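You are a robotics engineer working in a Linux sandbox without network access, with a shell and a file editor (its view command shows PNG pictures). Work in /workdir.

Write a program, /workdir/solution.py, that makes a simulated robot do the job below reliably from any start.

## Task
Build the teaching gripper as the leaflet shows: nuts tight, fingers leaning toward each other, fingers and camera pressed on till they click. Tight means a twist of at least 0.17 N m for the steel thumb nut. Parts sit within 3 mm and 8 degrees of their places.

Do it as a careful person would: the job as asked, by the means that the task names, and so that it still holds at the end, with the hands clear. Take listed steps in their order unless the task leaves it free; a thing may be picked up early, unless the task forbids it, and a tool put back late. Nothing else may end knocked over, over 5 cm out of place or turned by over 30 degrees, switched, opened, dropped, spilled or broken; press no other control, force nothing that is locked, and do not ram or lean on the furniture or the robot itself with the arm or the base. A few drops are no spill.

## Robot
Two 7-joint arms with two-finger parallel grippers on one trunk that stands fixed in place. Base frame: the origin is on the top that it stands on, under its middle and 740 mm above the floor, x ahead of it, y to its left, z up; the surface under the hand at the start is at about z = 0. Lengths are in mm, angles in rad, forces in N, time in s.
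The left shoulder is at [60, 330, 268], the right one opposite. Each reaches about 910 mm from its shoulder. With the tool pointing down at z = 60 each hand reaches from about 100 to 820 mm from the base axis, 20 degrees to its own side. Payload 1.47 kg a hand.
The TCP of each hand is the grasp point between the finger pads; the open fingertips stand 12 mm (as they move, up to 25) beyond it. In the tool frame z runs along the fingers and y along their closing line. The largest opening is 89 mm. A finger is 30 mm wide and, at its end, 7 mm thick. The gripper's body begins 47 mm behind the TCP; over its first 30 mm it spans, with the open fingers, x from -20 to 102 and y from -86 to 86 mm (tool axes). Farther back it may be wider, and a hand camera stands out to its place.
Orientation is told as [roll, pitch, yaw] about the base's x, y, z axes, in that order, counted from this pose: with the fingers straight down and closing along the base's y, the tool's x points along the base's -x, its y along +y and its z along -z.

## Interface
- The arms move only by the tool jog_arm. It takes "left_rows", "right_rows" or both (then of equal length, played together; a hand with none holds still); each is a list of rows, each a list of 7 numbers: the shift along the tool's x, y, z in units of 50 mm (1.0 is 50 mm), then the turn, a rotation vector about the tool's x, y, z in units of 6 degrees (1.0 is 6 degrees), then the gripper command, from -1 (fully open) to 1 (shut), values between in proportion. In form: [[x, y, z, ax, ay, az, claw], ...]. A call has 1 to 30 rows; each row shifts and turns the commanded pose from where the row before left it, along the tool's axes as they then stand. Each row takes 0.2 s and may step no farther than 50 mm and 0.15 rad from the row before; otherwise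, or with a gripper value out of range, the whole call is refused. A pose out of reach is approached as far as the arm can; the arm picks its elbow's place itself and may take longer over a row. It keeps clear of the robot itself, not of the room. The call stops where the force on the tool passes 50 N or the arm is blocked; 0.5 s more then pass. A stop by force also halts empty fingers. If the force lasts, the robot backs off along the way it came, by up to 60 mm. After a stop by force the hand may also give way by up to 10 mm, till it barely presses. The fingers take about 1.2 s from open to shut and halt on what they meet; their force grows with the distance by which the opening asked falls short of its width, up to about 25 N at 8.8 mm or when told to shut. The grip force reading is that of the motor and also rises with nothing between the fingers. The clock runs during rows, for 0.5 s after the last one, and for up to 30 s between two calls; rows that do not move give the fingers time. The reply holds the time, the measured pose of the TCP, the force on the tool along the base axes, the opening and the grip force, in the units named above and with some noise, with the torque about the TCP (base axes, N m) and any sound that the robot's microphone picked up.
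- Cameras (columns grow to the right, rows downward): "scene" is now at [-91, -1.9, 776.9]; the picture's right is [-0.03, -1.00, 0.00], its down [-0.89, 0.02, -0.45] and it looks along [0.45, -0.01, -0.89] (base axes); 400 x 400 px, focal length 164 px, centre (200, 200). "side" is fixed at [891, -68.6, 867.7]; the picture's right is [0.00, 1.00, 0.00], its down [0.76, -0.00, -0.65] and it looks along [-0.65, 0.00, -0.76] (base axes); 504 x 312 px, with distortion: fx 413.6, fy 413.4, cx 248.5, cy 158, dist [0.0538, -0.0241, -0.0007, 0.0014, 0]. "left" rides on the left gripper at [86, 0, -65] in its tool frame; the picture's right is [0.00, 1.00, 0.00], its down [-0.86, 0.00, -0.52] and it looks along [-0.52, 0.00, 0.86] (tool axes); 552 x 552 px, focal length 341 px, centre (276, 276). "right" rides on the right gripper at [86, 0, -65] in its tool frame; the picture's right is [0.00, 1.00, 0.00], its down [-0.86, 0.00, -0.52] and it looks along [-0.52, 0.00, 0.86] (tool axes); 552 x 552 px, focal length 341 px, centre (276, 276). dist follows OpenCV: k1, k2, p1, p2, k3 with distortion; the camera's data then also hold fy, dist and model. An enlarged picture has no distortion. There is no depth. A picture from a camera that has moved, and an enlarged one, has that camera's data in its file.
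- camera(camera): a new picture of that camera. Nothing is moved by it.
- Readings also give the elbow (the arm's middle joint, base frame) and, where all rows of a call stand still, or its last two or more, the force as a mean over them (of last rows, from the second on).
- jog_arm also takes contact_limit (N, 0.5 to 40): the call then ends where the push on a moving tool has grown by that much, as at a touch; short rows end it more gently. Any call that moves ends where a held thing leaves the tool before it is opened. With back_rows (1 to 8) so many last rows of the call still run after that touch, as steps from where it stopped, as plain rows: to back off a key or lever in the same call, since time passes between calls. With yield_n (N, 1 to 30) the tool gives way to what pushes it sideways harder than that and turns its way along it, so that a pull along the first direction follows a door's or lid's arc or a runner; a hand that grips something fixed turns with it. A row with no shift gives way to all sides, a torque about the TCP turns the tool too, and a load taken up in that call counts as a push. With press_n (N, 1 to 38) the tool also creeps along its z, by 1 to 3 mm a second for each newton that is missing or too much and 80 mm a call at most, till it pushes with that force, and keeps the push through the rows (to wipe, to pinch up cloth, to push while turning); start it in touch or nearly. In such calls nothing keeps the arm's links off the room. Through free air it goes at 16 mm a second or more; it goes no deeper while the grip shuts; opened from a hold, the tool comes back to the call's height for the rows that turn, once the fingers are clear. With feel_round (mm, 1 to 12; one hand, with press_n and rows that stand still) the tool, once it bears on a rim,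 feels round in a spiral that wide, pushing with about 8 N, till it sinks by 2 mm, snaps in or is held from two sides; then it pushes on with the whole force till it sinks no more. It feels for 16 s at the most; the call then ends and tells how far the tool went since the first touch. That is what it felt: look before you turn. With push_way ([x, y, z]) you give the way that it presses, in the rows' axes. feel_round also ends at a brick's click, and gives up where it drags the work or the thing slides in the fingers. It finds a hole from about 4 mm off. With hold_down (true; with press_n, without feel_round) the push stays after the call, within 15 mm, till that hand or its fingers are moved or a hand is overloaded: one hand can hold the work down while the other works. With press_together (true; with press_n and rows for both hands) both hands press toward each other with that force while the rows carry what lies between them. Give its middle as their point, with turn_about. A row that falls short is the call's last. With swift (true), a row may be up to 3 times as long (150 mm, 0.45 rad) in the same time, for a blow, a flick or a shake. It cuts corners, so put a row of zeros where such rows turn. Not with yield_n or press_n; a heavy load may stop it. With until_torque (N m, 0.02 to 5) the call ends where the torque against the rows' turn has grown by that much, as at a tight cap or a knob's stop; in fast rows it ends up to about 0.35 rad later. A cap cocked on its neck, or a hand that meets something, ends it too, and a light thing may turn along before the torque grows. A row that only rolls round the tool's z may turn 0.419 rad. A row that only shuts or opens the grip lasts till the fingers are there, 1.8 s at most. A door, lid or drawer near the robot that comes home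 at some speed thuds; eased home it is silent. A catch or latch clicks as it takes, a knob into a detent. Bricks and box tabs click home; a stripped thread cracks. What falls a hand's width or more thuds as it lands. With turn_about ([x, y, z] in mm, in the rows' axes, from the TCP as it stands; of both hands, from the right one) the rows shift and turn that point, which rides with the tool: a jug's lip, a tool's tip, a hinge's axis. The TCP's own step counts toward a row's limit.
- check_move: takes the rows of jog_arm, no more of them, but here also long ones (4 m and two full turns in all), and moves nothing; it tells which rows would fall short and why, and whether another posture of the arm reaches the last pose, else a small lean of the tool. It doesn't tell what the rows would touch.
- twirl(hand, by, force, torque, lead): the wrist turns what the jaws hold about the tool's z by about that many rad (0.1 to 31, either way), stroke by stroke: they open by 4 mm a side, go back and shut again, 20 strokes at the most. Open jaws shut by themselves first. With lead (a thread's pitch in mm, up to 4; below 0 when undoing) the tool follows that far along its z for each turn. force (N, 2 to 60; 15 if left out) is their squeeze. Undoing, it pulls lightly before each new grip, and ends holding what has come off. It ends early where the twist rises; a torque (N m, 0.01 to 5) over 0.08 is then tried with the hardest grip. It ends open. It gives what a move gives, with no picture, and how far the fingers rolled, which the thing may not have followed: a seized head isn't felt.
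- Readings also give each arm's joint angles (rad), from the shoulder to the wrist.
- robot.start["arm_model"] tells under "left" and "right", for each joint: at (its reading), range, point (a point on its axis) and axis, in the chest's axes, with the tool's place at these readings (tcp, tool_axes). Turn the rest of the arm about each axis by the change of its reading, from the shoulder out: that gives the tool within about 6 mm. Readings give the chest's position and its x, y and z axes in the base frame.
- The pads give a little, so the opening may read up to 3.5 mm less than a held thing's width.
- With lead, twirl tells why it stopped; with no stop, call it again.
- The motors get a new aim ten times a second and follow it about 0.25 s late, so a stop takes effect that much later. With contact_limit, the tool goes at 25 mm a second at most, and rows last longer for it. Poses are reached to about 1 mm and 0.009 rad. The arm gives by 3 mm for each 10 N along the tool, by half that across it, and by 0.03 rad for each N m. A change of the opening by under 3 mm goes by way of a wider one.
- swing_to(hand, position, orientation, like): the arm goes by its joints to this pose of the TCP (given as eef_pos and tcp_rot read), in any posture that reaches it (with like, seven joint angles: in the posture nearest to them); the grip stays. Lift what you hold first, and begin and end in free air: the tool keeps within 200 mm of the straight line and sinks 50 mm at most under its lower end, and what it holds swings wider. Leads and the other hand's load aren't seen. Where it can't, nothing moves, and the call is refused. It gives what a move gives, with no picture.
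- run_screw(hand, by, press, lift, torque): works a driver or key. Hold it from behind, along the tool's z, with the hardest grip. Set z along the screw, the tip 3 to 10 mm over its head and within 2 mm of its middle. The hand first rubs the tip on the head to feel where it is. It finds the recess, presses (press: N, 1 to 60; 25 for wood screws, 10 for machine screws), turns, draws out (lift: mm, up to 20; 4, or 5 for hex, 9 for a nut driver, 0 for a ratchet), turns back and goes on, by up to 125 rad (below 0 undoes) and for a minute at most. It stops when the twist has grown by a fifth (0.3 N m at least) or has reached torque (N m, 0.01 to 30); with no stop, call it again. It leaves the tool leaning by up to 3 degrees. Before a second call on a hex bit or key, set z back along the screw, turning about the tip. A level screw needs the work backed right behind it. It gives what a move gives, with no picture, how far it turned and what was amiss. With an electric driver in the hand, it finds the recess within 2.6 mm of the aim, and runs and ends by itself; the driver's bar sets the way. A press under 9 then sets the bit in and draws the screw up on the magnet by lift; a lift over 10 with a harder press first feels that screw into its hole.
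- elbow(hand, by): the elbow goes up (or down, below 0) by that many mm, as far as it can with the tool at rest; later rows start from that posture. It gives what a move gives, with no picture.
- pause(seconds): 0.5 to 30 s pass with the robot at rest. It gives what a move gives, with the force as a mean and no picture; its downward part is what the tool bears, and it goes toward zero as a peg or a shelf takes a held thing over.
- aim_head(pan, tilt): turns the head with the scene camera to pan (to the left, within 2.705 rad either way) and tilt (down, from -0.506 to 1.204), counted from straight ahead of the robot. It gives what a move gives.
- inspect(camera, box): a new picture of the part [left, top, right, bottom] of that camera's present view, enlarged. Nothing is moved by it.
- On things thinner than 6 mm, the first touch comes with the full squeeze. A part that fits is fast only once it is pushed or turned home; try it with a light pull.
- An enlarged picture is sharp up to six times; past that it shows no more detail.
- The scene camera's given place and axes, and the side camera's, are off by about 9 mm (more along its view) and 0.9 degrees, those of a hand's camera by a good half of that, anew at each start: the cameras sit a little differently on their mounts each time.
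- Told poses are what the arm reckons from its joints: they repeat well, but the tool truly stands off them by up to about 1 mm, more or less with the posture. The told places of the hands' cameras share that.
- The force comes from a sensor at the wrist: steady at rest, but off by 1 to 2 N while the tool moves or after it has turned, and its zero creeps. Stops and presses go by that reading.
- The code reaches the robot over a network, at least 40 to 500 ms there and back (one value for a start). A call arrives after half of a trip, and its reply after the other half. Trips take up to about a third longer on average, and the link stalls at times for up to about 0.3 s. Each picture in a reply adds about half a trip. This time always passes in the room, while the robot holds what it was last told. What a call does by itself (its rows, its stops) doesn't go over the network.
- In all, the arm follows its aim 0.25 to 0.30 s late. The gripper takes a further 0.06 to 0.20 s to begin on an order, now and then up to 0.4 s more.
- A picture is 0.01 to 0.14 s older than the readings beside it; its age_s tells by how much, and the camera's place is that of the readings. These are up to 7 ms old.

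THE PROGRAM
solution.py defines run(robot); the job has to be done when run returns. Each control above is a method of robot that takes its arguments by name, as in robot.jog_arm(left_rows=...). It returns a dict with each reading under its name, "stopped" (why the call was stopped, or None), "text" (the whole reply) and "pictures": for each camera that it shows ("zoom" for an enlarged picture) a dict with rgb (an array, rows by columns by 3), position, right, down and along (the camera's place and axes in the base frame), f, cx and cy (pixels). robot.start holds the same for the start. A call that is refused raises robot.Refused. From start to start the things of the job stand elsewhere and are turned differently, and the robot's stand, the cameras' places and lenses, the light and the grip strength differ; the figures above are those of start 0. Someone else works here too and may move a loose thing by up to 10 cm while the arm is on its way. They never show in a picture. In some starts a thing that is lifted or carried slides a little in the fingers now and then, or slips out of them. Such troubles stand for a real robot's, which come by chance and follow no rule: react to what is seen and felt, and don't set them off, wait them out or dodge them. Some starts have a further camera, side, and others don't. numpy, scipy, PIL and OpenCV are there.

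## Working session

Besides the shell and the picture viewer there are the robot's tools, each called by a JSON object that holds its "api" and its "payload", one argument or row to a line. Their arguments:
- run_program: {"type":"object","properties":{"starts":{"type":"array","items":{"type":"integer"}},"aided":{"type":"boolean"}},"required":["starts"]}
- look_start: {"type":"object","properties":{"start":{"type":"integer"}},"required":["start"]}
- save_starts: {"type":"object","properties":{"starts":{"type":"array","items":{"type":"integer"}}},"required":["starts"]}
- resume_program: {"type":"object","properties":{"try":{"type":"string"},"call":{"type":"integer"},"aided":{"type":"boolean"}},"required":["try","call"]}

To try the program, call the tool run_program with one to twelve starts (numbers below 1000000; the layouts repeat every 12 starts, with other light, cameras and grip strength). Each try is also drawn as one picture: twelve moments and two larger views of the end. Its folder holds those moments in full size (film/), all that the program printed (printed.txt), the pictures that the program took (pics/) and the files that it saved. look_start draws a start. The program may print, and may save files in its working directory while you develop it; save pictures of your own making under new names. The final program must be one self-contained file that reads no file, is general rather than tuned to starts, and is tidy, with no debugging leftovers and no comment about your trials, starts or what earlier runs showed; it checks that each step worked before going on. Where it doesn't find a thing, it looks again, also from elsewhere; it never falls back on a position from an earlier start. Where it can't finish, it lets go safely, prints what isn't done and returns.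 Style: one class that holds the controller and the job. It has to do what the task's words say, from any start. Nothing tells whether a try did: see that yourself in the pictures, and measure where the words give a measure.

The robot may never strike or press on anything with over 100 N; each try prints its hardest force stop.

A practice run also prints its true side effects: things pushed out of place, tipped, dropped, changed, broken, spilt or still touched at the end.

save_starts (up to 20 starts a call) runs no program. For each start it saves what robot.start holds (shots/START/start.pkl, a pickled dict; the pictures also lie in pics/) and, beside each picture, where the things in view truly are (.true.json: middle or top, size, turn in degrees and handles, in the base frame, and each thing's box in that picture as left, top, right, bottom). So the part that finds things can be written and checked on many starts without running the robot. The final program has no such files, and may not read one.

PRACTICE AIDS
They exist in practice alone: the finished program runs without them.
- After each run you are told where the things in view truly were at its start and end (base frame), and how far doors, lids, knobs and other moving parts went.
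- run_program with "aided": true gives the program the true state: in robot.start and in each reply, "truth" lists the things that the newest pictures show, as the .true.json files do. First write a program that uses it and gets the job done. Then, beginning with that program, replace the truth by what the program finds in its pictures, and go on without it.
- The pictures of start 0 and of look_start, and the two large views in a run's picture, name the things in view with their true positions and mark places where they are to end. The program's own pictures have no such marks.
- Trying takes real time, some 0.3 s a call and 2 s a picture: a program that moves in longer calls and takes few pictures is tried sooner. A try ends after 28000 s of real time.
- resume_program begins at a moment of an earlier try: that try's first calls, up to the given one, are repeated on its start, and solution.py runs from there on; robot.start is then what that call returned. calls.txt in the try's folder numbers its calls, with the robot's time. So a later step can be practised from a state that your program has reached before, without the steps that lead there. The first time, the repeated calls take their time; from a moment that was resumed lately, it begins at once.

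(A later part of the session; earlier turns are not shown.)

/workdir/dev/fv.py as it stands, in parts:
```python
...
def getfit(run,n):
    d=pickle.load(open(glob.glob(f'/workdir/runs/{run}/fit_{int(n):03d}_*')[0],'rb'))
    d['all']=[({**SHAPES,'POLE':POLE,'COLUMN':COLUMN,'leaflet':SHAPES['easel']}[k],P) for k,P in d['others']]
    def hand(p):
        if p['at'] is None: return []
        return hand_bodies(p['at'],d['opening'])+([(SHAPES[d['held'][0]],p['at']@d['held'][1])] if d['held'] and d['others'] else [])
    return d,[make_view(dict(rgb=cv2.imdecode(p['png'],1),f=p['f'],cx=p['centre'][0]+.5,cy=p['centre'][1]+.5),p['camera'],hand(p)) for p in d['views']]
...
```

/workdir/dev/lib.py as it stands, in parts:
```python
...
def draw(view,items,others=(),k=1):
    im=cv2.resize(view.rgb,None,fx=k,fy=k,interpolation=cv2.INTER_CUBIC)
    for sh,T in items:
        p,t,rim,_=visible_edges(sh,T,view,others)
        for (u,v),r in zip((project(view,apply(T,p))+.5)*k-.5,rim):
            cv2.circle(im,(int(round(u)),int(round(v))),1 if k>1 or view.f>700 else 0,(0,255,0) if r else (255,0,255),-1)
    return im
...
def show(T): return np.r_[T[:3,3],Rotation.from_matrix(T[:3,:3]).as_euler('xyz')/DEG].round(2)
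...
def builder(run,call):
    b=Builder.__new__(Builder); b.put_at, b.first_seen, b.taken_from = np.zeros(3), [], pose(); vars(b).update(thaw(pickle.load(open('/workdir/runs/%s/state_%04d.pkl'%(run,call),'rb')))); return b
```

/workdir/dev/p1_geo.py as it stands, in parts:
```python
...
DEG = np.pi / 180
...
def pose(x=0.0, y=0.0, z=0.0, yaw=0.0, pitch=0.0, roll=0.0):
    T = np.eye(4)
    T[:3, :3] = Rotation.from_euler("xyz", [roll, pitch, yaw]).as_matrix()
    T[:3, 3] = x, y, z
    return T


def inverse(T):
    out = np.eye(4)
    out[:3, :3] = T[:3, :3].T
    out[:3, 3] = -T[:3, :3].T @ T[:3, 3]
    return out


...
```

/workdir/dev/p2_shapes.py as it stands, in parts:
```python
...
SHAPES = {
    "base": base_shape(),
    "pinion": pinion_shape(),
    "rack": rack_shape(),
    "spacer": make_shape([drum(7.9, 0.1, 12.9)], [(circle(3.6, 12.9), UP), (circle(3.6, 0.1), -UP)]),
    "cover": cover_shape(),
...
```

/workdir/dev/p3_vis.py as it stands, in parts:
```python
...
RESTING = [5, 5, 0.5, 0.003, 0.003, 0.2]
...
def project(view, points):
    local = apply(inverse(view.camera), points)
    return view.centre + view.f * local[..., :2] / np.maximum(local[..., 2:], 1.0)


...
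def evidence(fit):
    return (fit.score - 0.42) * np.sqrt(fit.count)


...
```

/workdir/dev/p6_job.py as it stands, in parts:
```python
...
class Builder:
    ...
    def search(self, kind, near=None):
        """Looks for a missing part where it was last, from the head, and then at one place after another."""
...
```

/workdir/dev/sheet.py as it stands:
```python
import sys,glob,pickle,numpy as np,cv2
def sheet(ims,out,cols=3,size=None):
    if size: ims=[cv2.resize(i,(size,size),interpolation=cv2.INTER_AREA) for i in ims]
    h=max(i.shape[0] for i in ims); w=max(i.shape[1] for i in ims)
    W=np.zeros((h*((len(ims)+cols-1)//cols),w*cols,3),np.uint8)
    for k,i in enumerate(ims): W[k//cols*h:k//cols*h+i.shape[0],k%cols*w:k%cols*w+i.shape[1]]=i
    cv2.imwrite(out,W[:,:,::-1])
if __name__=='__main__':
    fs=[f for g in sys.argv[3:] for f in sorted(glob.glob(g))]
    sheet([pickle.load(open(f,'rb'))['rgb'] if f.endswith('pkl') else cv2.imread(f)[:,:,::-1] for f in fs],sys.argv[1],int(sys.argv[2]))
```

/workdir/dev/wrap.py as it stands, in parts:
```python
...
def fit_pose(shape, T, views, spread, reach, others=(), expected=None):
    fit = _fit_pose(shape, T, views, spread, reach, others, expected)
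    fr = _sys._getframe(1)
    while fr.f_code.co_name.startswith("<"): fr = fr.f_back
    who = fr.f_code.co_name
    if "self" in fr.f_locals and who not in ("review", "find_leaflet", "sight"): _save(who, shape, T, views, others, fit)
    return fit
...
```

```bash
cd /workdir/dev && mkdir -p old6 && cp p[0-9]_*.py wrap.py old6/ && sed -n 120,150p wrap.py && cat > t_along.py <<'EOF'
from fv import *
import re
for f in sorted(glob.glob('/workdir/runs/02[01]_*/fit_*')):
    m=re.search(r'(0\d\d_start\d+)/fit_(\d+)_(pick|held_fit)_(cover|rack)',f)
    if not m: continue
    d,vs=getfit(m[1],m[2])
    if len(vs)>1: continue
    sh=SHAPES[m[4]]
    spread=RESTING if m[3]=='pick' else [0.4, 0.3, 1, 0.005, 0.02, 0.01]
    ys=list(range(-12,13,3))
    fits=[fit_pose(sh,d['fit']@pose(y=y),vs,spread,2 if m[3]=='pick' else 1.5,d['all']) for y in ys]
    ev=np.array([evidence(x) for x in fits]); off=np.array([(inverse(d['fit'])@x.pose)[1,3] for x in fits])
    near=np.abs(off)<1
    print(m[1][-2:],m[2],m[3][:4],m[4],'sc %.2f'%fits[4].score,'ev %.1f'%ev[near].max(),'rival %.1f at %.1f'%(ev[~near].max(),off[~near][ev[~near].argmax()]), '<<<' if ev[~near].max()>ev[near].max()-0.7 else '')
EOF
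timeout 550 python t_along.py > along.txt; wc -l along.txt; grep '<<<' along.txt; for k in "pick cover" "held cover" "pick rack" "held rack"; do grep "$k" along.txt | head -5; done
```

```text
        _log("FIT%d" % _N["fit"], who, _name(shape), _fmt(fit), "moved", d[:3], d[3:] / DEG)
        v = views[0]
        with open("fit_%03d_%s_%s.pkl" % (_N["fit"], who, _name(shape)), "wb") as f:
            _pk.dump(dict(kind=_name(shape), T=T, fit=fit.pose, views=list(map(_pack, views)),
                          hand=b.told(), opening=b.opening(), mount=b.mounts[b.hand], held=tuple(b.held) if b.held else None,
                          others=[(_name(s), P) for s, P in others if _name(s) != "other"]), f)
def run(robot):
    p = _Proxy(robot)
    try:
        if RESUME:
            b = Builder.__new__(Builder); b.put_at, b.first_seen, b.taken_from = np.zeros(3), [], pose()
            vars(b).update(_thaw(_pk.loads(_zl.decompress(_b64.b64decode(RESUME[1])))))
            b.robot, b.state = p, dict(robot.start); _N["call"] = RESUME[0]
        else:
            b = Builder(p)
        p.b = _N["b"] = b
        print("undone:", MAIN(b) if "MAIN" in globals() else b.build())
        print("built", len(b.built), "t", b.state["time"], "calls", _N["call"], "cpu %.0f" % _tm.process_time())
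    except Exception:
        _log(_tb.format_exc()); print(_tb.format_exc()[-600:])
222 along.txt
66 027 pick rack sc 0.07 ev -8.8 rival -8.9 at 9.0 <<<
79 060 held cover sc 0.87 ev 6.3 rival 5.7 at 3.0 <<<
83 054 pick cover sc 0.68 ev 5.5 rival 11.6 at 9.2 <<<
83 057 held cover sc 0.79 ev 6.0 rival 7.7 at 9.3 <<<
83 059 held cover sc 0.78 ev 5.9 rival 7.5 at 9.3 <<<
83 061 held cover sc 0.78 ev 5.8 rival 7.5 at 9.3 <<<
83 063 held cover sc 0.80 ev 5.9 rival 7.5 at 9.3 <<<
83 064 held cover sc 0.81 ev 5.9 rival 7.6 at 9.4 <<<
64 054 pick cover sc 0.94 ev 11.8 rival 6.0 at -9.2 
65 056 pick cover sc 0.95 ev 11.4 rival 6.0 at -9.4 
66 055 pick cover sc 0.94 ev 11.0 rival 6.2 at -9.1 
67 054 pick cover sc 0.93 ev 10.8 rival 5.9 at -8.1 
68 057 pick cover sc 0.95 ev 12.0 rival 5.8 at -9.2 
64 057 held cover sc 0.91 ev 9.1 rival 6.4 at 2.8 
64 058 held cover sc 0.88 ev 8.6 rival 6.5 at 3.0 
65 059 held cover sc 0.91 ev 10.0 rival 8.0 at 2.3 
65 060 held cover sc 0.85 ev 8.7 rival 6.2 at 6.1 
66 058 held cover sc 0.91 ev 8.0 rival 6.4 at 3.0 
64 020 pick rack sc 0.78 ev 9.4 rival 2.5 at -7.8 
64 027 pick rack sc 0.79 ev 9.6 rival 2.6 at -7.9 
65 022 pick rack sc 0.79 ev 9.5 rival 2.7 at 7.8 
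65 029 pick rack sc 0.72 ev 7.5 rival 1.1 at 7.9 
66 020 pick rack sc 0.73 ev 8.0 rival 1.9 at 7.9 
64 024 held rack sc 0.84 ev 9.1 rival 2.5 at -8.3 
64 025 held rack sc 0.60 ev 3.9 rival -1.5 at -8.4 
64 031 held rack sc 0.81 ev 8.8 rival 2.5 at -8.4 
64 032 held rack sc 0.55 ev 3.0 rival -2.1 at 8.6 
65 026 held rack sc 0.81 ev 8.8 rival 3.5 at 8.3 
```

```bash
cd /workdir/dev && cat p4_arm.py p5_plan.py; sed -n 136,190p p2_shapes.py
```

```text
# ---------------------------------------------------------------- the arms' kinematics

# barred lists the poses of the hand that the arm turned out not to reach.
Arm = namedtuple("Arm", "axes points tool limits barred")


def joint_motions(axes, points, angles):
    """For rows of joint angles, the rigid motion of each link: an array of rows x joints x 4 x 4."""
    angles = np.atleast_2d(angles)
    motion, out = np.tile(np.eye(4), (len(angles), 1, 1)), []
    for axis, point, angle in zip(axes, points, angles.T):
        turn = np.tile(np.eye(4), (len(angles), 1, 1))
        turn[:, :3, :3] = Rotation.from_rotvec(angle[:, None] * axis).as_matrix()
        turn[:, :3, 3] = point - turn[:, :3, :3] @ point
        motion = motion @ turn
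        out.append(motion)
    return np.stack(out, 1)


def make_arm(model, chest):
    """The arm with all joints at zero, in the base frame."""
    axes, points = unit(np.array(model["axis"])) @ chest[:3, :3].T, apply(chest, model["point"])
    tool = pose(*model["tcp"])
    tool[:3, :3] = Rotation.from_matrix(np.array(model["tool_axes"]).T).as_matrix()
    back = joint_motions(axes, points, -np.array(model["at"]))[0]
    return Arm(np.einsum("nij,nj->ni", back[:, :3, :3], axes), np.array([apply(*both) for both in zip(back, points)]),
               back[6] @ chest @ tool, np.array(model["range"]), [])


def angle_about(axis, a, b):
    return np.arctan2((np.cross(a, b) * axis).sum(-1), (a * b).sum(-1))


def postures(arm, tool, margin=0.1):
    """All joint angles, in steps of the last joint, that put the tool at this pose."""
    def frames(first, second):
        third = unit(np.cross(first, second))
        return np.stack([first, np.cross(third, first), third], -1)

    shoulder, wrist = arm.points[0], np.r_[arm.points[4], 1]
    q = np.zeros((2 * 119, 7))
    q[:, 6] = np.tile(np.linspace(*(arm.limits[6] + [margin, -margin]), 119), 2)
    last = tool @ inverse(arm.tool) @ joint_motions(arm.axes[6:], arm.points[6:], -q[:, 6:])[:, 0]
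    span, hinge = (last @ wrist)[:, :3] - shoulder, last[:, :3, :3] @ arm.axes[5]
    bends = np.linspace(3.3, 0.42, 200)
    spans = (joint_motions(arm.axes[3:4], arm.points[3:4], bends[:, None])[:, 0] @ wrist)[:, :3] - shoulder
    q[:, 3] = np.interp(np.linalg.norm(span, axis=1), np.linalg.norm(spans, axis=1), bends)
    bent = joint_motions(arm.axes[3:4], arm.points[3:4], q[:, 3:4])[:, 0]
    span0, forearm0, span = unit((bent @ wrist)[:, :3] - shoulder), bent[:, :3, :3] @ arm.axes[4], unit(span)
    aside = unit(np.cross(hinge, span))
    ahead = np.cross(aside, hinge)
    cosine = (forearm0 * span0).sum(1) / (ahead * span).sum(1)
    sine = np.sqrt(np.maximum(1 - cosine ** 2, 0)) * np.repeat([1, -1], 119)
    forearm = ahead * cosine[:, None] + aside * sine[:, None]
    upper = frames(span, forearm) @ frames(span0, forearm0).transpose(0, 2, 1)
    valid = (np.abs(cosine) < 1) & (q[:, 3] > 0.55)
    out = []
    for side in (1, -1):
        second = side * unit(np.cross(arm.axes[0], upper @ arm.axes[2]))
        q[:, 0] = angle_about(arm.axes[0], arm.axes[1], second)
        q[:, 1] = angle_about(second, arm.axes[2], upper @ arm.axes[2])
        q[:, 2] = angle_about(upper @ arm.axes[2], second, upper @ arm.axes[1])
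        q[:, 4] = angle_about(forearm, upper @ arm.axes[5], hinge)
        q[:, 5] = angle_about(hinge, forearm * np.sign(arm.axes[4] @ arm.axes[6]), last[:, :3, :3] @ arm.axes[6])
        out.append(q[valid & (joint_room(arm, q) > margin - 1e-9).all(1)])
    return np.vstack(out)


def body_room(arm, q):
    """For each posture, how far the hand and forearm keep from their shoulder, the head's pole and the other arm."""
    motions = joint_motions(arm.axes, arm.points, q)
    elbow, wrist = ((motions[:, 3] @ np.r_[arm.points[i], 1])[:, :3] for i in (3, 4))
    camera, palm, flange = ((motions[:, 6] @ arm.tool @ [x, 0, z, 1])[:, :3] for x, z in ((40, -80), (0, -120), (0, -235)))
    balls = np.array([camera, palm, flange, wrist, 0.7 * wrist + 0.3 * elbow, 0.4 * wrist + 0.6 * elbow])
    other = balls - arm.points[0] * [1, -1, 1]
    other[..., 2] = np.minimum(other[..., 2], 0)
    rooms = [np.linalg.norm(balls[2:] - arm.points[0], axis=2) - 124, np.linalg.norm(balls[2:, :, :2], axis=2) - 87,
             np.linalg.norm(other, axis=2) - 200]
    return np.vstack(rooms).min(0)


def column_room(arm, T, opening):
    """How much nearer the robot would let the fingertips, links and camera come to the foot of either arm."""
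    jaws = [[0, side * (opening / 2 + out), z] for out, z in ((4, -25), (31, 60)) for side in (1, -1)]
    x, y, z = apply(T, jaws + [[-78, 0, 65]]).T
    return (np.hypot(x - arm.points[0, 0], abs(y) - abs(arm.points[0, 1])) - np.minimum(78 + 0.75 * z, 98)).min()


def joint_room(arm, q):
    """How far the joints are from their ends; the elbow's fold is left to body_room."""
    return np.minimum(q - arm.limits[:, 0], arm.limits[:, 1] + np.eye(7)[3] - q)


def posture_costs(arm, q):
    """How awkward each posture is: twisted out of the arm's plane, near a joint's end or stretched."""
    return (0.7 * q[:, 2] ** 2 + 0.4 * q[:, 4] ** 2 + 0.08 * q[:, 0] ** 2 + 0.03 * q[:, 6] ** 2
            + 8 * (np.maximum(0.5 - joint_room(arm, q), 0) ** 2).sum(1) + 3 * np.maximum(1.6 - q[:, 3], 0) ** 2)


def best_posture(arm, T, near=None):
    """The easiest posture for a pose of the hand, or the one nearest to given angles, and its cost."""
    q = postures(arm, T @ DOWN)
    room = body_room(arm, q) if len(q) else np.zeros(0)
    q, room = q[room > 0], room[room > 0]
    if not len(q):
        return None, np.inf
    costs = posture_costs(arm, q)
    best = (costs if near is None else ((q - near) ** 2).sum(1)).argmin()
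    return q[best], costs[best] + max(1.5 - room[best] / 40, 0) ** 2 + sum(likeness(T, other) for other in arm.barred)


def likeness(A, B):
    """How alike two poses of the hand are in the wrist's place, in the hand's place and in its turn."""
    wrist, hand = apply(A, 300 * UP) - apply(B, 300 * UP), difference(A, B) / np.repeat([70, 1], 3)
    return 2.5 * np.exp(-wrist @ wrist / 60 ** 2) + 1.5 * np.exp(-hand @ hand)


def reaching_cost(arm, T):
    """How awkward it is to reach a pose and, with a leaning hand, to draw back from it."""
    poses = [T, raised(T @ pose(z=75), 50)] if tilt_of(T) > 25 * DEG else [T]
    return max(best_posture(arm, each)[1] for each in poses)


def twirling_cost(arm, T):
    """How badly a pose suits strokes of the last joint."""
    q, cost = best_posture(arm, T)
    return cost if q is None else cost + (q[6] - 0.4) ** 2


def hand_poses(arm, q):
    return joint_motions(arm.axes, arm.points, q)[:, 6] @ arm.tool @ DOWN


def joint_slopes(arm, q):
    """The step that the hand takes for each rad of each joint, as six rows by seven columns."""
    still, *turned = hand_poses(arm, q + 1e-4 * np.eye(8, 7, -1))
    return np.transpose([difference(T, still) for T in turned]) / 1e-4


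# ---------------------------------------------------------------- planning grasps

# A grip is a pair of opposite faces: the turns of the hand that close on them, their distance,
# their middle, their half width and half height, and how much worse than the best grip it is.
Grip = namedtuple("Grip", "turns width middle half cost")
Grasp = namedtuple("Grasp", "pose width opening cost")
Plan = namedtuple("Plan", "cost hand grasp pick place")

ALONG_X = [pose(yaw=np.pi / 2), pose(yaw=-np.pi / 2)]
ALONG_Y = [pose(), pose(yaw=np.pi)]
ALONG_Z = [pose(roll=np.pi / 2), pose(roll=-np.pi / 2)]
GRIPS = {
    "pinion": [Grip(ALONG_Y[:1], 39.2, (0, 0, 6), (4.5, 4.5), 0), Grip(ALONG_Z[:1], 12, (0, 0, 6), (10, 10), 0.5)],
    "rack": [Grip(ALONG_Y, 16, (0, 0, 17), (8, 8), 0), Grip(ALONG_X, 16, (0, 0, 20), (8, 5), 0.6),
             Grip(ALONG_X, 18.9, (-24.55, 45, 6), (10, 4), 3)],
    "spacer": [Grip(ALONG_Y[:1], 16, (0, 0, 6.5), (1.5, 6.5), 0), Grip(ALONG_Z[:1], 13, (0, 0, 6.5), (6, 6), 0.5)],
    "cover": [Grip(ALONG_X[:1], 80, (0, 0, 2.5), (14, 2.5), 0)],
    "nut": [Grip(ALONG_Y[:1], 24.4, (0, 0, 10), (2, 5.5), 0), Grip(ALONG_Z, 16, (0, 0, 8), (7, 7), 0.5)],
    "finger": [Grip(ALONG_X, 22, (0, 0, 12), (11, 7), 0), Grip(ALONG_X, 20, (0, 7, 36), (7, 12), 0.8),
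               Grip(ALONG_Y, 24, (0, 0, 10), (10, 9), 1), Grip(ALONG_Z, 68, (0, 10, 34), (6, 3), 1)],
    "tip": [Grip(ALONG_Y[:1], 17, (0, 0, 14), (10, 9), 0), Grip(ALONG_X[:1], 23, (0, 0, 14), (8, 9), 0.2),
            Grip(ALONG_Z, 24, (0, 0, 12), (11, 8), 0.5)],
    "camera": [Grip(ALONG_X[:1], 24, (0, 0, 12), (14, 9), 0), Grip(ALONG_Y[:1], 42, (0, 0, 12), (11, 9), 0.2),
               Grip(ALONG_Z, 30.1, (0, 0, 15), (5, 5), 1)],
}


def skin_of(bodies, around=None, reach=0.0):
    points = np.vstack([apply(T, shape.skin) for shape, T in bodies])
    return points if around is None else points[np.linalg.norm(points[:, :2] - around[:2], axis=1) < reach + points[:, 2]]


def hand_clearance(T, opening, points):
    """The room that the hand leaves to the table and the points; its coarser parts need more."""
    jaws, links = hand_bodies(T, opening)
    room = min(26, 2 * lowest(*jaws) - 2, lowest(*links) - 4, lowest(HAND_CAMERA, T) - 4)
    for body, margin in ((jaws, 0), (links, 2), ((HAND_CAMERA, T), 4)):
        if room > -1:
            room = min(room, distance([body], points, max(room, 0) + margin) - margin)
    return room


@functools.lru_cache(maxsize=None)
def grasps_of(kind):
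    """The ways to hold a part, best first, as poses of the hand in the part's frame."""
    grasps = []
    for grip in GRIPS[kind]:
        face = np.array(list(itertools.product(np.linspace(-1, 1, 7), [0], np.linspace(-1, 1, 9))))
        face *= grip.half[0], 0, grip.half[1]
        for pitch, aside, depth in itertools.product(np.r_[-180:180:15, -22, 22], (0, 4, -4, 8, -8, 12, -12),
                                                     (1, 2.4, 4, 7, 10)):
            T = pose(pitch=pitch * DEG) @ pose(aside, 0, -depth)
            x, _, z = apply(inverse(T), face).T
            share = ((np.abs(x) < 14.1) & (z > 1.9)).mean()
            cost = grip.cost + 3 * (1 - share) ** 2 + 0.06 * abs(aside) + 0.03 * (10 - depth)
            grasps += [Grasp(pose(*grip.middle) @ turn @ T @ pose(z=fingertip(grip.width)), grip.width,
                             min(grip.width + slack, WIDEST), cost + extra)
                       for turn in grip.turns for slack, extra in ((10, 0), (5, 0.7)) if share > 0.3]
    return sorted(grasps, key=lambda grasp: grasp.cost)


def hold_finder(arm, kind, poses, bodies):
    """A function that gives the cheapest way for the arm to hold a part at one of the poses with a given grasp."""
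    stances = np.vstack([T @ symmetries(kind) for T in poses])
    points, awkward = skin_of(bodies, stances[0, :3, 3], 110), {}

    def best_hold(grasp, limit):
        holds, best = stances @ grasp.pose, (np.inf, None)
        key = grasp.pose[:3, :3].tobytes()
        if key not in awkward:
            fitting = np.flatnonzero((holds[:, 2, 2] > np.cos(70 * DEG)) & (np.abs(holds[:, 2, 1]) < 0.85))
            awkward[key] = sorted(
                (1.5 * tilt_of(holds[i]) + 4 * abs(holds[i, 2, 1]) + reaching_cost(arm, holds[i])
                 + 2 * share_hidden((SHAPES[kind], stances[i]), apply(holds[i], [-86, 0, 100]), bodies), i)
                for i in fitting)
        for cost, i in awkward[key]:
            if cost >= limit:
                break
            room = min(hand_clearance(holds[i], grasp.opening, points), column_room(arm, holds[i], grasp.opening))
            cost += 0.2 * max(5 - room, 0) ** 2 + 0.02 * max(15 - room, 0)
            if room > 0.6 and cost < limit and distance(hand_bodies(holds[i], grasp.width)[:1], points) > 0.6:
                limit, best = cost - 0.1, (cost, holds[i])
        return best

    return best_hold


def plan_move(arms, kind, start, goals, bodies, limit):
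    """The cheapest way for one of the arms to take a part from its pose to one of the goals, or None."""
    finders = {hand: [hold_finder(arm, kind, poses, bodies) for poses in ([start], goals)] for hand, arm in arms.items()}
    plan = None
    for grasp, (hand, (at_start, at_goal)) in itertools.product(grasps_of(kind), finders.items()):
        cost = grasp.cost + np.linalg.norm(start[:2, 3] - arms[hand].points[0, :2]) / 400
        pick_cost, pick = at_start(grasp, limit - cost)
        if pick is None:
            continue
        place_cost, place = at_goal(grasp, limit - cost - pick_cost)
        if place is not None and distance(hand_bodies(grasp.pose, grasp.width + 3), SHAPES[kind].skin) > 0:
            plan = Plan(cost + pick_cost + place_cost, hand, grasp, pick, place)
            limit = plan.cost - 0.3
    return plan


def handy_poses(arm, kind, spot, stance, bodies):
    """The poses, just over a spot, from which to put a part down: if it lies, with room to lean over its ends."""
    poses = [pose(*spot, 9, a * DEG) @ stance for a in range(0, 360, 45)]
    if stance[2, 2] > 0.99:
        return poses[:1 + int(PARTS[kind].symmetry / (46 * DEG))]
    points = skin_of(bodies)

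    def leaning_cost(way):
        lean = pose(*spot, 40, np.arctan2(way[1], way[0]), 55 * DEG)
        return reaching_cost(arm, lean) + 0.2 * max(15 - hand_clearance(lean, 35, points), 0)

    return sorted(poses, key=lambda T: leaning_cost(T[:3, 2]) + 0.5 * min(leaning_cost(-T[:3, 2]), 5))[:2]


def pinch_point(shape, T, width):
    """The middle of the patch where the pads touch a part that has this pose in the hand."""
    points = apply(T, shape.skin)
    between = points[(np.abs(points[:, 0]) < 15) & (np.abs(points[:, 2] + fingertip(width) - 18) < 20)]
    return between[np.abs(between[:, 1]) > np.abs(between[:, 1]).max() - 1].mean(0) if len(between) else points.mean(0)


def way_out(body, T, width, points):
    """The level shift that frees a grasped part from under or beside other things, and the lift that follows it."""
    shape, stance = body
    lift = 60 * (T[:3, 2] if lowest(*body) < 25 and tilt_of(T) < 35 * DEG else UP)

    def room(shift):
        slide = [pose(*(shift * share + 2 * UP)) for share in (0.3, 0.6, 1)]
        rise = [pose(*(shift + 2 * UP + lift * share)) for share in np.linspace(0, 1, 13)]
        return min([distance([(shape, step @ stance)], points) for step in rise]
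                   + [distance([(shape, step @ stance)], points) + 2 for step in slide]
                   + [hand_clearance(step @ T, width, points) + 2 for step in slide + rise[::3]])

    best = np.zeros(3)
    for length in (4, 8, 14, 22, 35) if lowest(*body) < 25 else ():
        if room(best) > 2.5:
            break
        best = max([best, *circle(length, 0, count=12)], key=room)
    return best, lift




# ---------------------------------------------------------------- the robot's own shapes

DOWN = np.diag([-1.0, 1.0, -1.0, 1.0])
WIDEST = 88.8


def fingertip(opening):
    """How far the fingertips stand beyond the TCP; the jaws swing on links of 55 mm."""
    return np.sqrt(55 ** 2 - (opening / 2 - 9) ** 2) - 29.6


def rounded_plate(half_x, y0, y1, z0, z1, radius):
    middle, half_z = (z0 + z1) / 2, (z1 - z0) / 2
    return loft([[i * (half_x - radius + radius * np.cos(a)), y, middle + k * (half_z - radius + radius * np.sin(a))]
                 for i in (1, -1) for k in (1, -1) for a in np.linspace(0, np.pi / 2, 5) for y in (y0, y1)])


def hand_shape(solids, spacing):
    """A shape given in the tool's axes, in the hand's frame: that frame is upright when the fingers point down."""
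    return make_shape([moved(solid, DOWN) for solid in solids], spacing=spacing)


@functools.lru_cache(maxsize=None)
def jaws_shape(opening):
    jaw = [rounded_plate(15, 0.27, 2.12, -38.9, -1.5, 2), rounded_plate(16, 2.12, 7.07, -41.5, -1.35, 3),
           box(-8.5, 8.5, 6, 13.7, -45, -14.5)]
    return hand_shape([moved(solid, pose(yaw=side) @ pose(0, opening / 2, fingertip(opening)))
                       for solid in jaw for side in (0, np.pi)], 1.0)


@functools.lru_cache(maxsize=None)
def links_shape(opening):
    """The jaws' links, the gripper's body and the wrist."""
    y, z = opening / 2, fingertip(opening)
    inner = [(y + 3, z - 40), (y + 17, z - 40), (y + 19, z - 47), (28, -78), (12, -78)]
    outer = [(y + 13, z - 38), (y + 34, z - 57), (y + 42, z - 74), (62, -98), (28, -98)]
    links = [loft([[i * half, side * a, b] for i in (1, -1) for a, b in outline])
             for outline, half in ((inner, 16.5), (outer, 12)) for side in (1, -1)]
    body = loft(rectangle(21, 52, -47), rectangle(24, 58, -77), rectangle(40, 58, -110), rectangle(40, 42, -150))
    return hand_shape(links + [body, drum(46, -240, -150, 12), drum(62, -385, -240, 12)], 3.0)


def hand_bodies(T, opening):
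    return [(jaws_shape(round(opening)), T), (links_shape(round(opening)), T)]


HAND_CAMERA = hand_shape([loft(rectangle(24, 26, -44, x=86), rectangle(30, 26, -90, x=92),
                               rectangle(20, 20, -160, x=45))], 4.0)
COLUMN = make_shape([drum(65, 0, 12, 24), drum(56, 12, 170, 16), drum(70, 170, 340, 16)], spacing=3)
SHOULDER = make_shape([drum(125, 190, 345, 16)], spacing=6)
POLE = make_shape([drum(52, 0, 60, 16), box(-40, 30, -30, 30, 60, 600)], spacing=4)
```

```bash
cd /workdir/dev && RAW=1 S=450 python fv.py 021_start76 76 && python - <<'EOF'
from lib import *
import re
L=[l for l in open('/workdir/runs/021_start76/truth.txt')]
last={}
for l in L:
    n,r=l.split(' ',1)
    if 380<int(n)<440:
        for t in eval(r):
            if t[1] and t[1][1]<-120: last[(t[0],round(t[1][0]/15),round(t[1][1]/15))]=t
print(list(last.values()))
b=builder('021_start76',387)
print([(show(T)[:6]) for s,T in b.furniture])
EOF
```

```text
[('steel thumb nut', [313.0, -182.0, 12.0], 70.0, 90), ('steel thumb nut', [349.0, -256.0, 8.0], -76.0, 0), ('steel thumb nut', [349.0, -316.0, 8.0], -85.0, 0)]
[array([0., 0., 0., 0., 0., 0.]), array([ 59.97, 329.89,   0.  ,   0.  ,   0.  ,   0.  ]), array([  59.83, -330.11,    0.  ,    0.  ,    0.  ,    0.  ]), array([487.08, 132.76,   0.04,   0.02,  -0.21,  -2.52]), array([ 437.15, -306.23,   15.6 ,    0.06,   -0.01,  172.38])]
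```

```bash
cd /workdir/dev && cat > t_tilt.py <<'EOF'
from lib import *
import re
for f in sorted(glob.glob('/workdir/runs/0[12]*/log.txt')):
    for l in open(f):
        m=re.search(r'#(\d+) jog_arm \w+_rows=\d+ contact_limit=(8|3) t\d+ \[(.*?)\] \[(.*?)\] F(\[.*?\]) M(\[.*?\])',l)
        if m:
            p=eval(m[3]); r=[float(x) for x in m[4].split()]
            R=Rotation.from_euler('xyz',r,degrees=True).as_matrix()
            if R[2,2]<np.cos(54*DEG) and p[2]<45 and R[2,0]<0: print(f.split('/')[3],m[1],m[2],p,'tilt %.0f'%(np.arccos(R[2,2])/DEG),'xz %.2f yz %.2f'%(R[2,0],R[2,1]),('STOP '+m[5]+m[6]) if 'STOP' in l else '')
EOF
python t_tilt.py
```

```text
011_start15 431 8 (252.0, 172.7, 30.8) tilt 61 xz -0.87 yz 0.00 
011_start15 448 8 (251.2, 172.1, 31.0) tilt 61 xz -0.87 yz -0.00 
016_start34 1081 8 (363.3, -200.9, 33.9) tilt 67 xz -0.92 yz -0.02 STOP [-1.3, 0.4, 4.1][-0.06, -0.4, 0.0]
016_start37 683 8 (209.2, -272.5, 27.1) tilt 68 xz -0.93 yz 0.01 
016_start37 717 8 (221.9, -322.2, 27.4) tilt 68 xz -0.93 yz -0.02 
016_start39 395 8 (262.5, -233.0, 27.9) tilt 67 xz -0.91 yz 0.10 
016_start39 577 8 (221.6, -289.4, 29.5) tilt 60 xz -0.87 yz 0.06 
016_start39 2359 8 (432.4, 152.8, 26.3) tilt 60 xz -0.86 yz -0.00 
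016_start39 2370 3 (432.6, 149.1, 29.7) tilt 60 xz -0.86 yz -0.00 
016_start39 2371 3 (432.8, 149.2, 26.4) tilt 60 xz -0.86 yz -0.00 STOP [0.3, 0.0, 0.5][0.01, 0.01, 0.0]
017_start41 194 8 (308.9, 374.5, 35.7) tilt 60 xz -0.86 yz 0.01 
017_start48 345 8 (251.3, -369.4, 30.4) tilt 68 xz -0.91 yz 0.14 
020_start65 598 8 (135.2, 186.8, 26.6) tilt 68 xz -0.93 yz 0.00 
020_start68 538 8 (368.6, -227.5, 27.8) tilt 60 xz -0.86 yz -0.02 
021_start74 419 8 (344.0, -198.3, 27.6) tilt 58 xz -0.85 yz 0.00 
021_start74 452 8 (348.0, -199.0, 28.1) tilt 68 xz -0.93 yz 0.06 
021_start76 407 8 (329.0, -184.2, 28.9) tilt 59 xz -0.86 yz 0.00 
021_start76 439 8 (347.1, -194.4, 35.3) tilt 67 xz -0.92 yz -0.01 STOP [0.1, -0.2, 1.1][-0.04, -0.09, 0.0]
021_start76 461 8 (340.2, -187.7, 36.0) tilt 67 xz -0.91 yz -0.17 STOP [-0.4, 0.7, 1.2][-0.04, -0.09, 0.06]
021_start76 518 8 (346.9, -193.2, 36.1) tilt 68 xz -0.92 yz -0.04 STOP [-1.1, -0.3, 3.3][-0.09, -0.32, -0.04]
021_start76 540 8 (334.7, -191.8, 34.4) tilt 67 xz -0.91 yz 0.12 STOP [0.1, 0.4, 0.5][-0.04, -0.05, 0.05]
```

View /workdir/pics/a.png

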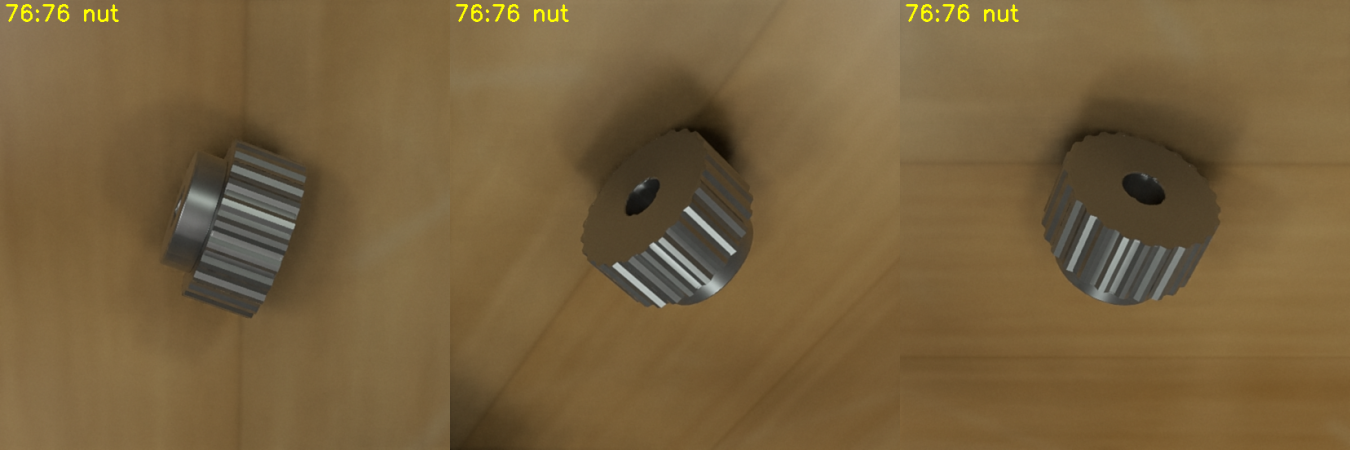

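```bash
cd /workdir/dev && ls ../runs/021_start76/film | head -20; python - <<'EOF'
from PIL import Image
import glob
fs=sorted(glob.glob('/workdir/runs/021_start76/film/*'))
print([Image.open(f).size for f in fs[:2]])
im=Image.open('/workdir/start0/pics/000_side.png'); print(im.size)
a=im.resize((im.size[0]*2,im.size[1]*2),Image.LANCZOS); a.save('/workdir/pics/b.png')
EOF
```

```text
00_0s.png
01_64s.png
02_129s.png
03_240s.png
04_381s.png
05_592s.png
06_847s.png
07_1180s.png
08_1461s.png
09_1873s.png
10_2325s.png
11_2874s.png
[(640, 400), (640, 400)]
(504, 312)
```

View /workdir/runs/021_start76/film.png

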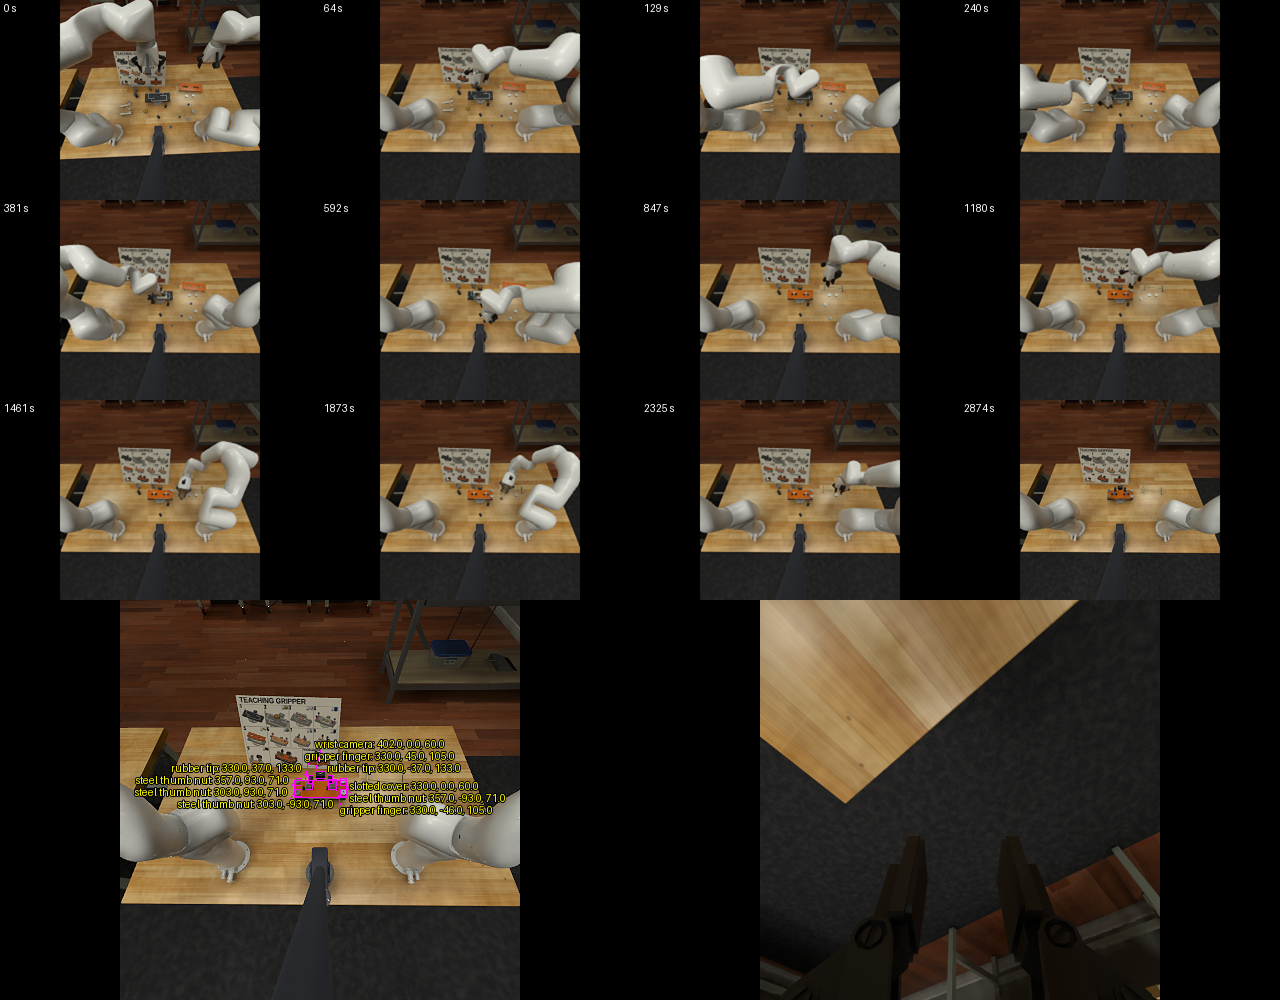

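```bash
cd /workdir/dev && python - <<'EOF'
from fv import *
ims=[]
for n in (74,78,81,83,90,93):
    d,vs=getfit('021_start76',n)
    v=vs[1]
    st=[b for b in d['all'] if b[0] is SHAPES['stand']]
    p=project(v,st[0][1][:3,3]); print(n,p)
    ims.append(draw(v,st,[],2))
sheet(ims,'/workdir/pics/a.png',3,520)
EOF
```

```text
74 [381.164 402.036]
78 [359.493 403.871]
81 [405.835 388.82 ]
83 [444.65 126.4 ]
90 [376.556 402.679]
93 [419.642 381.593]
```

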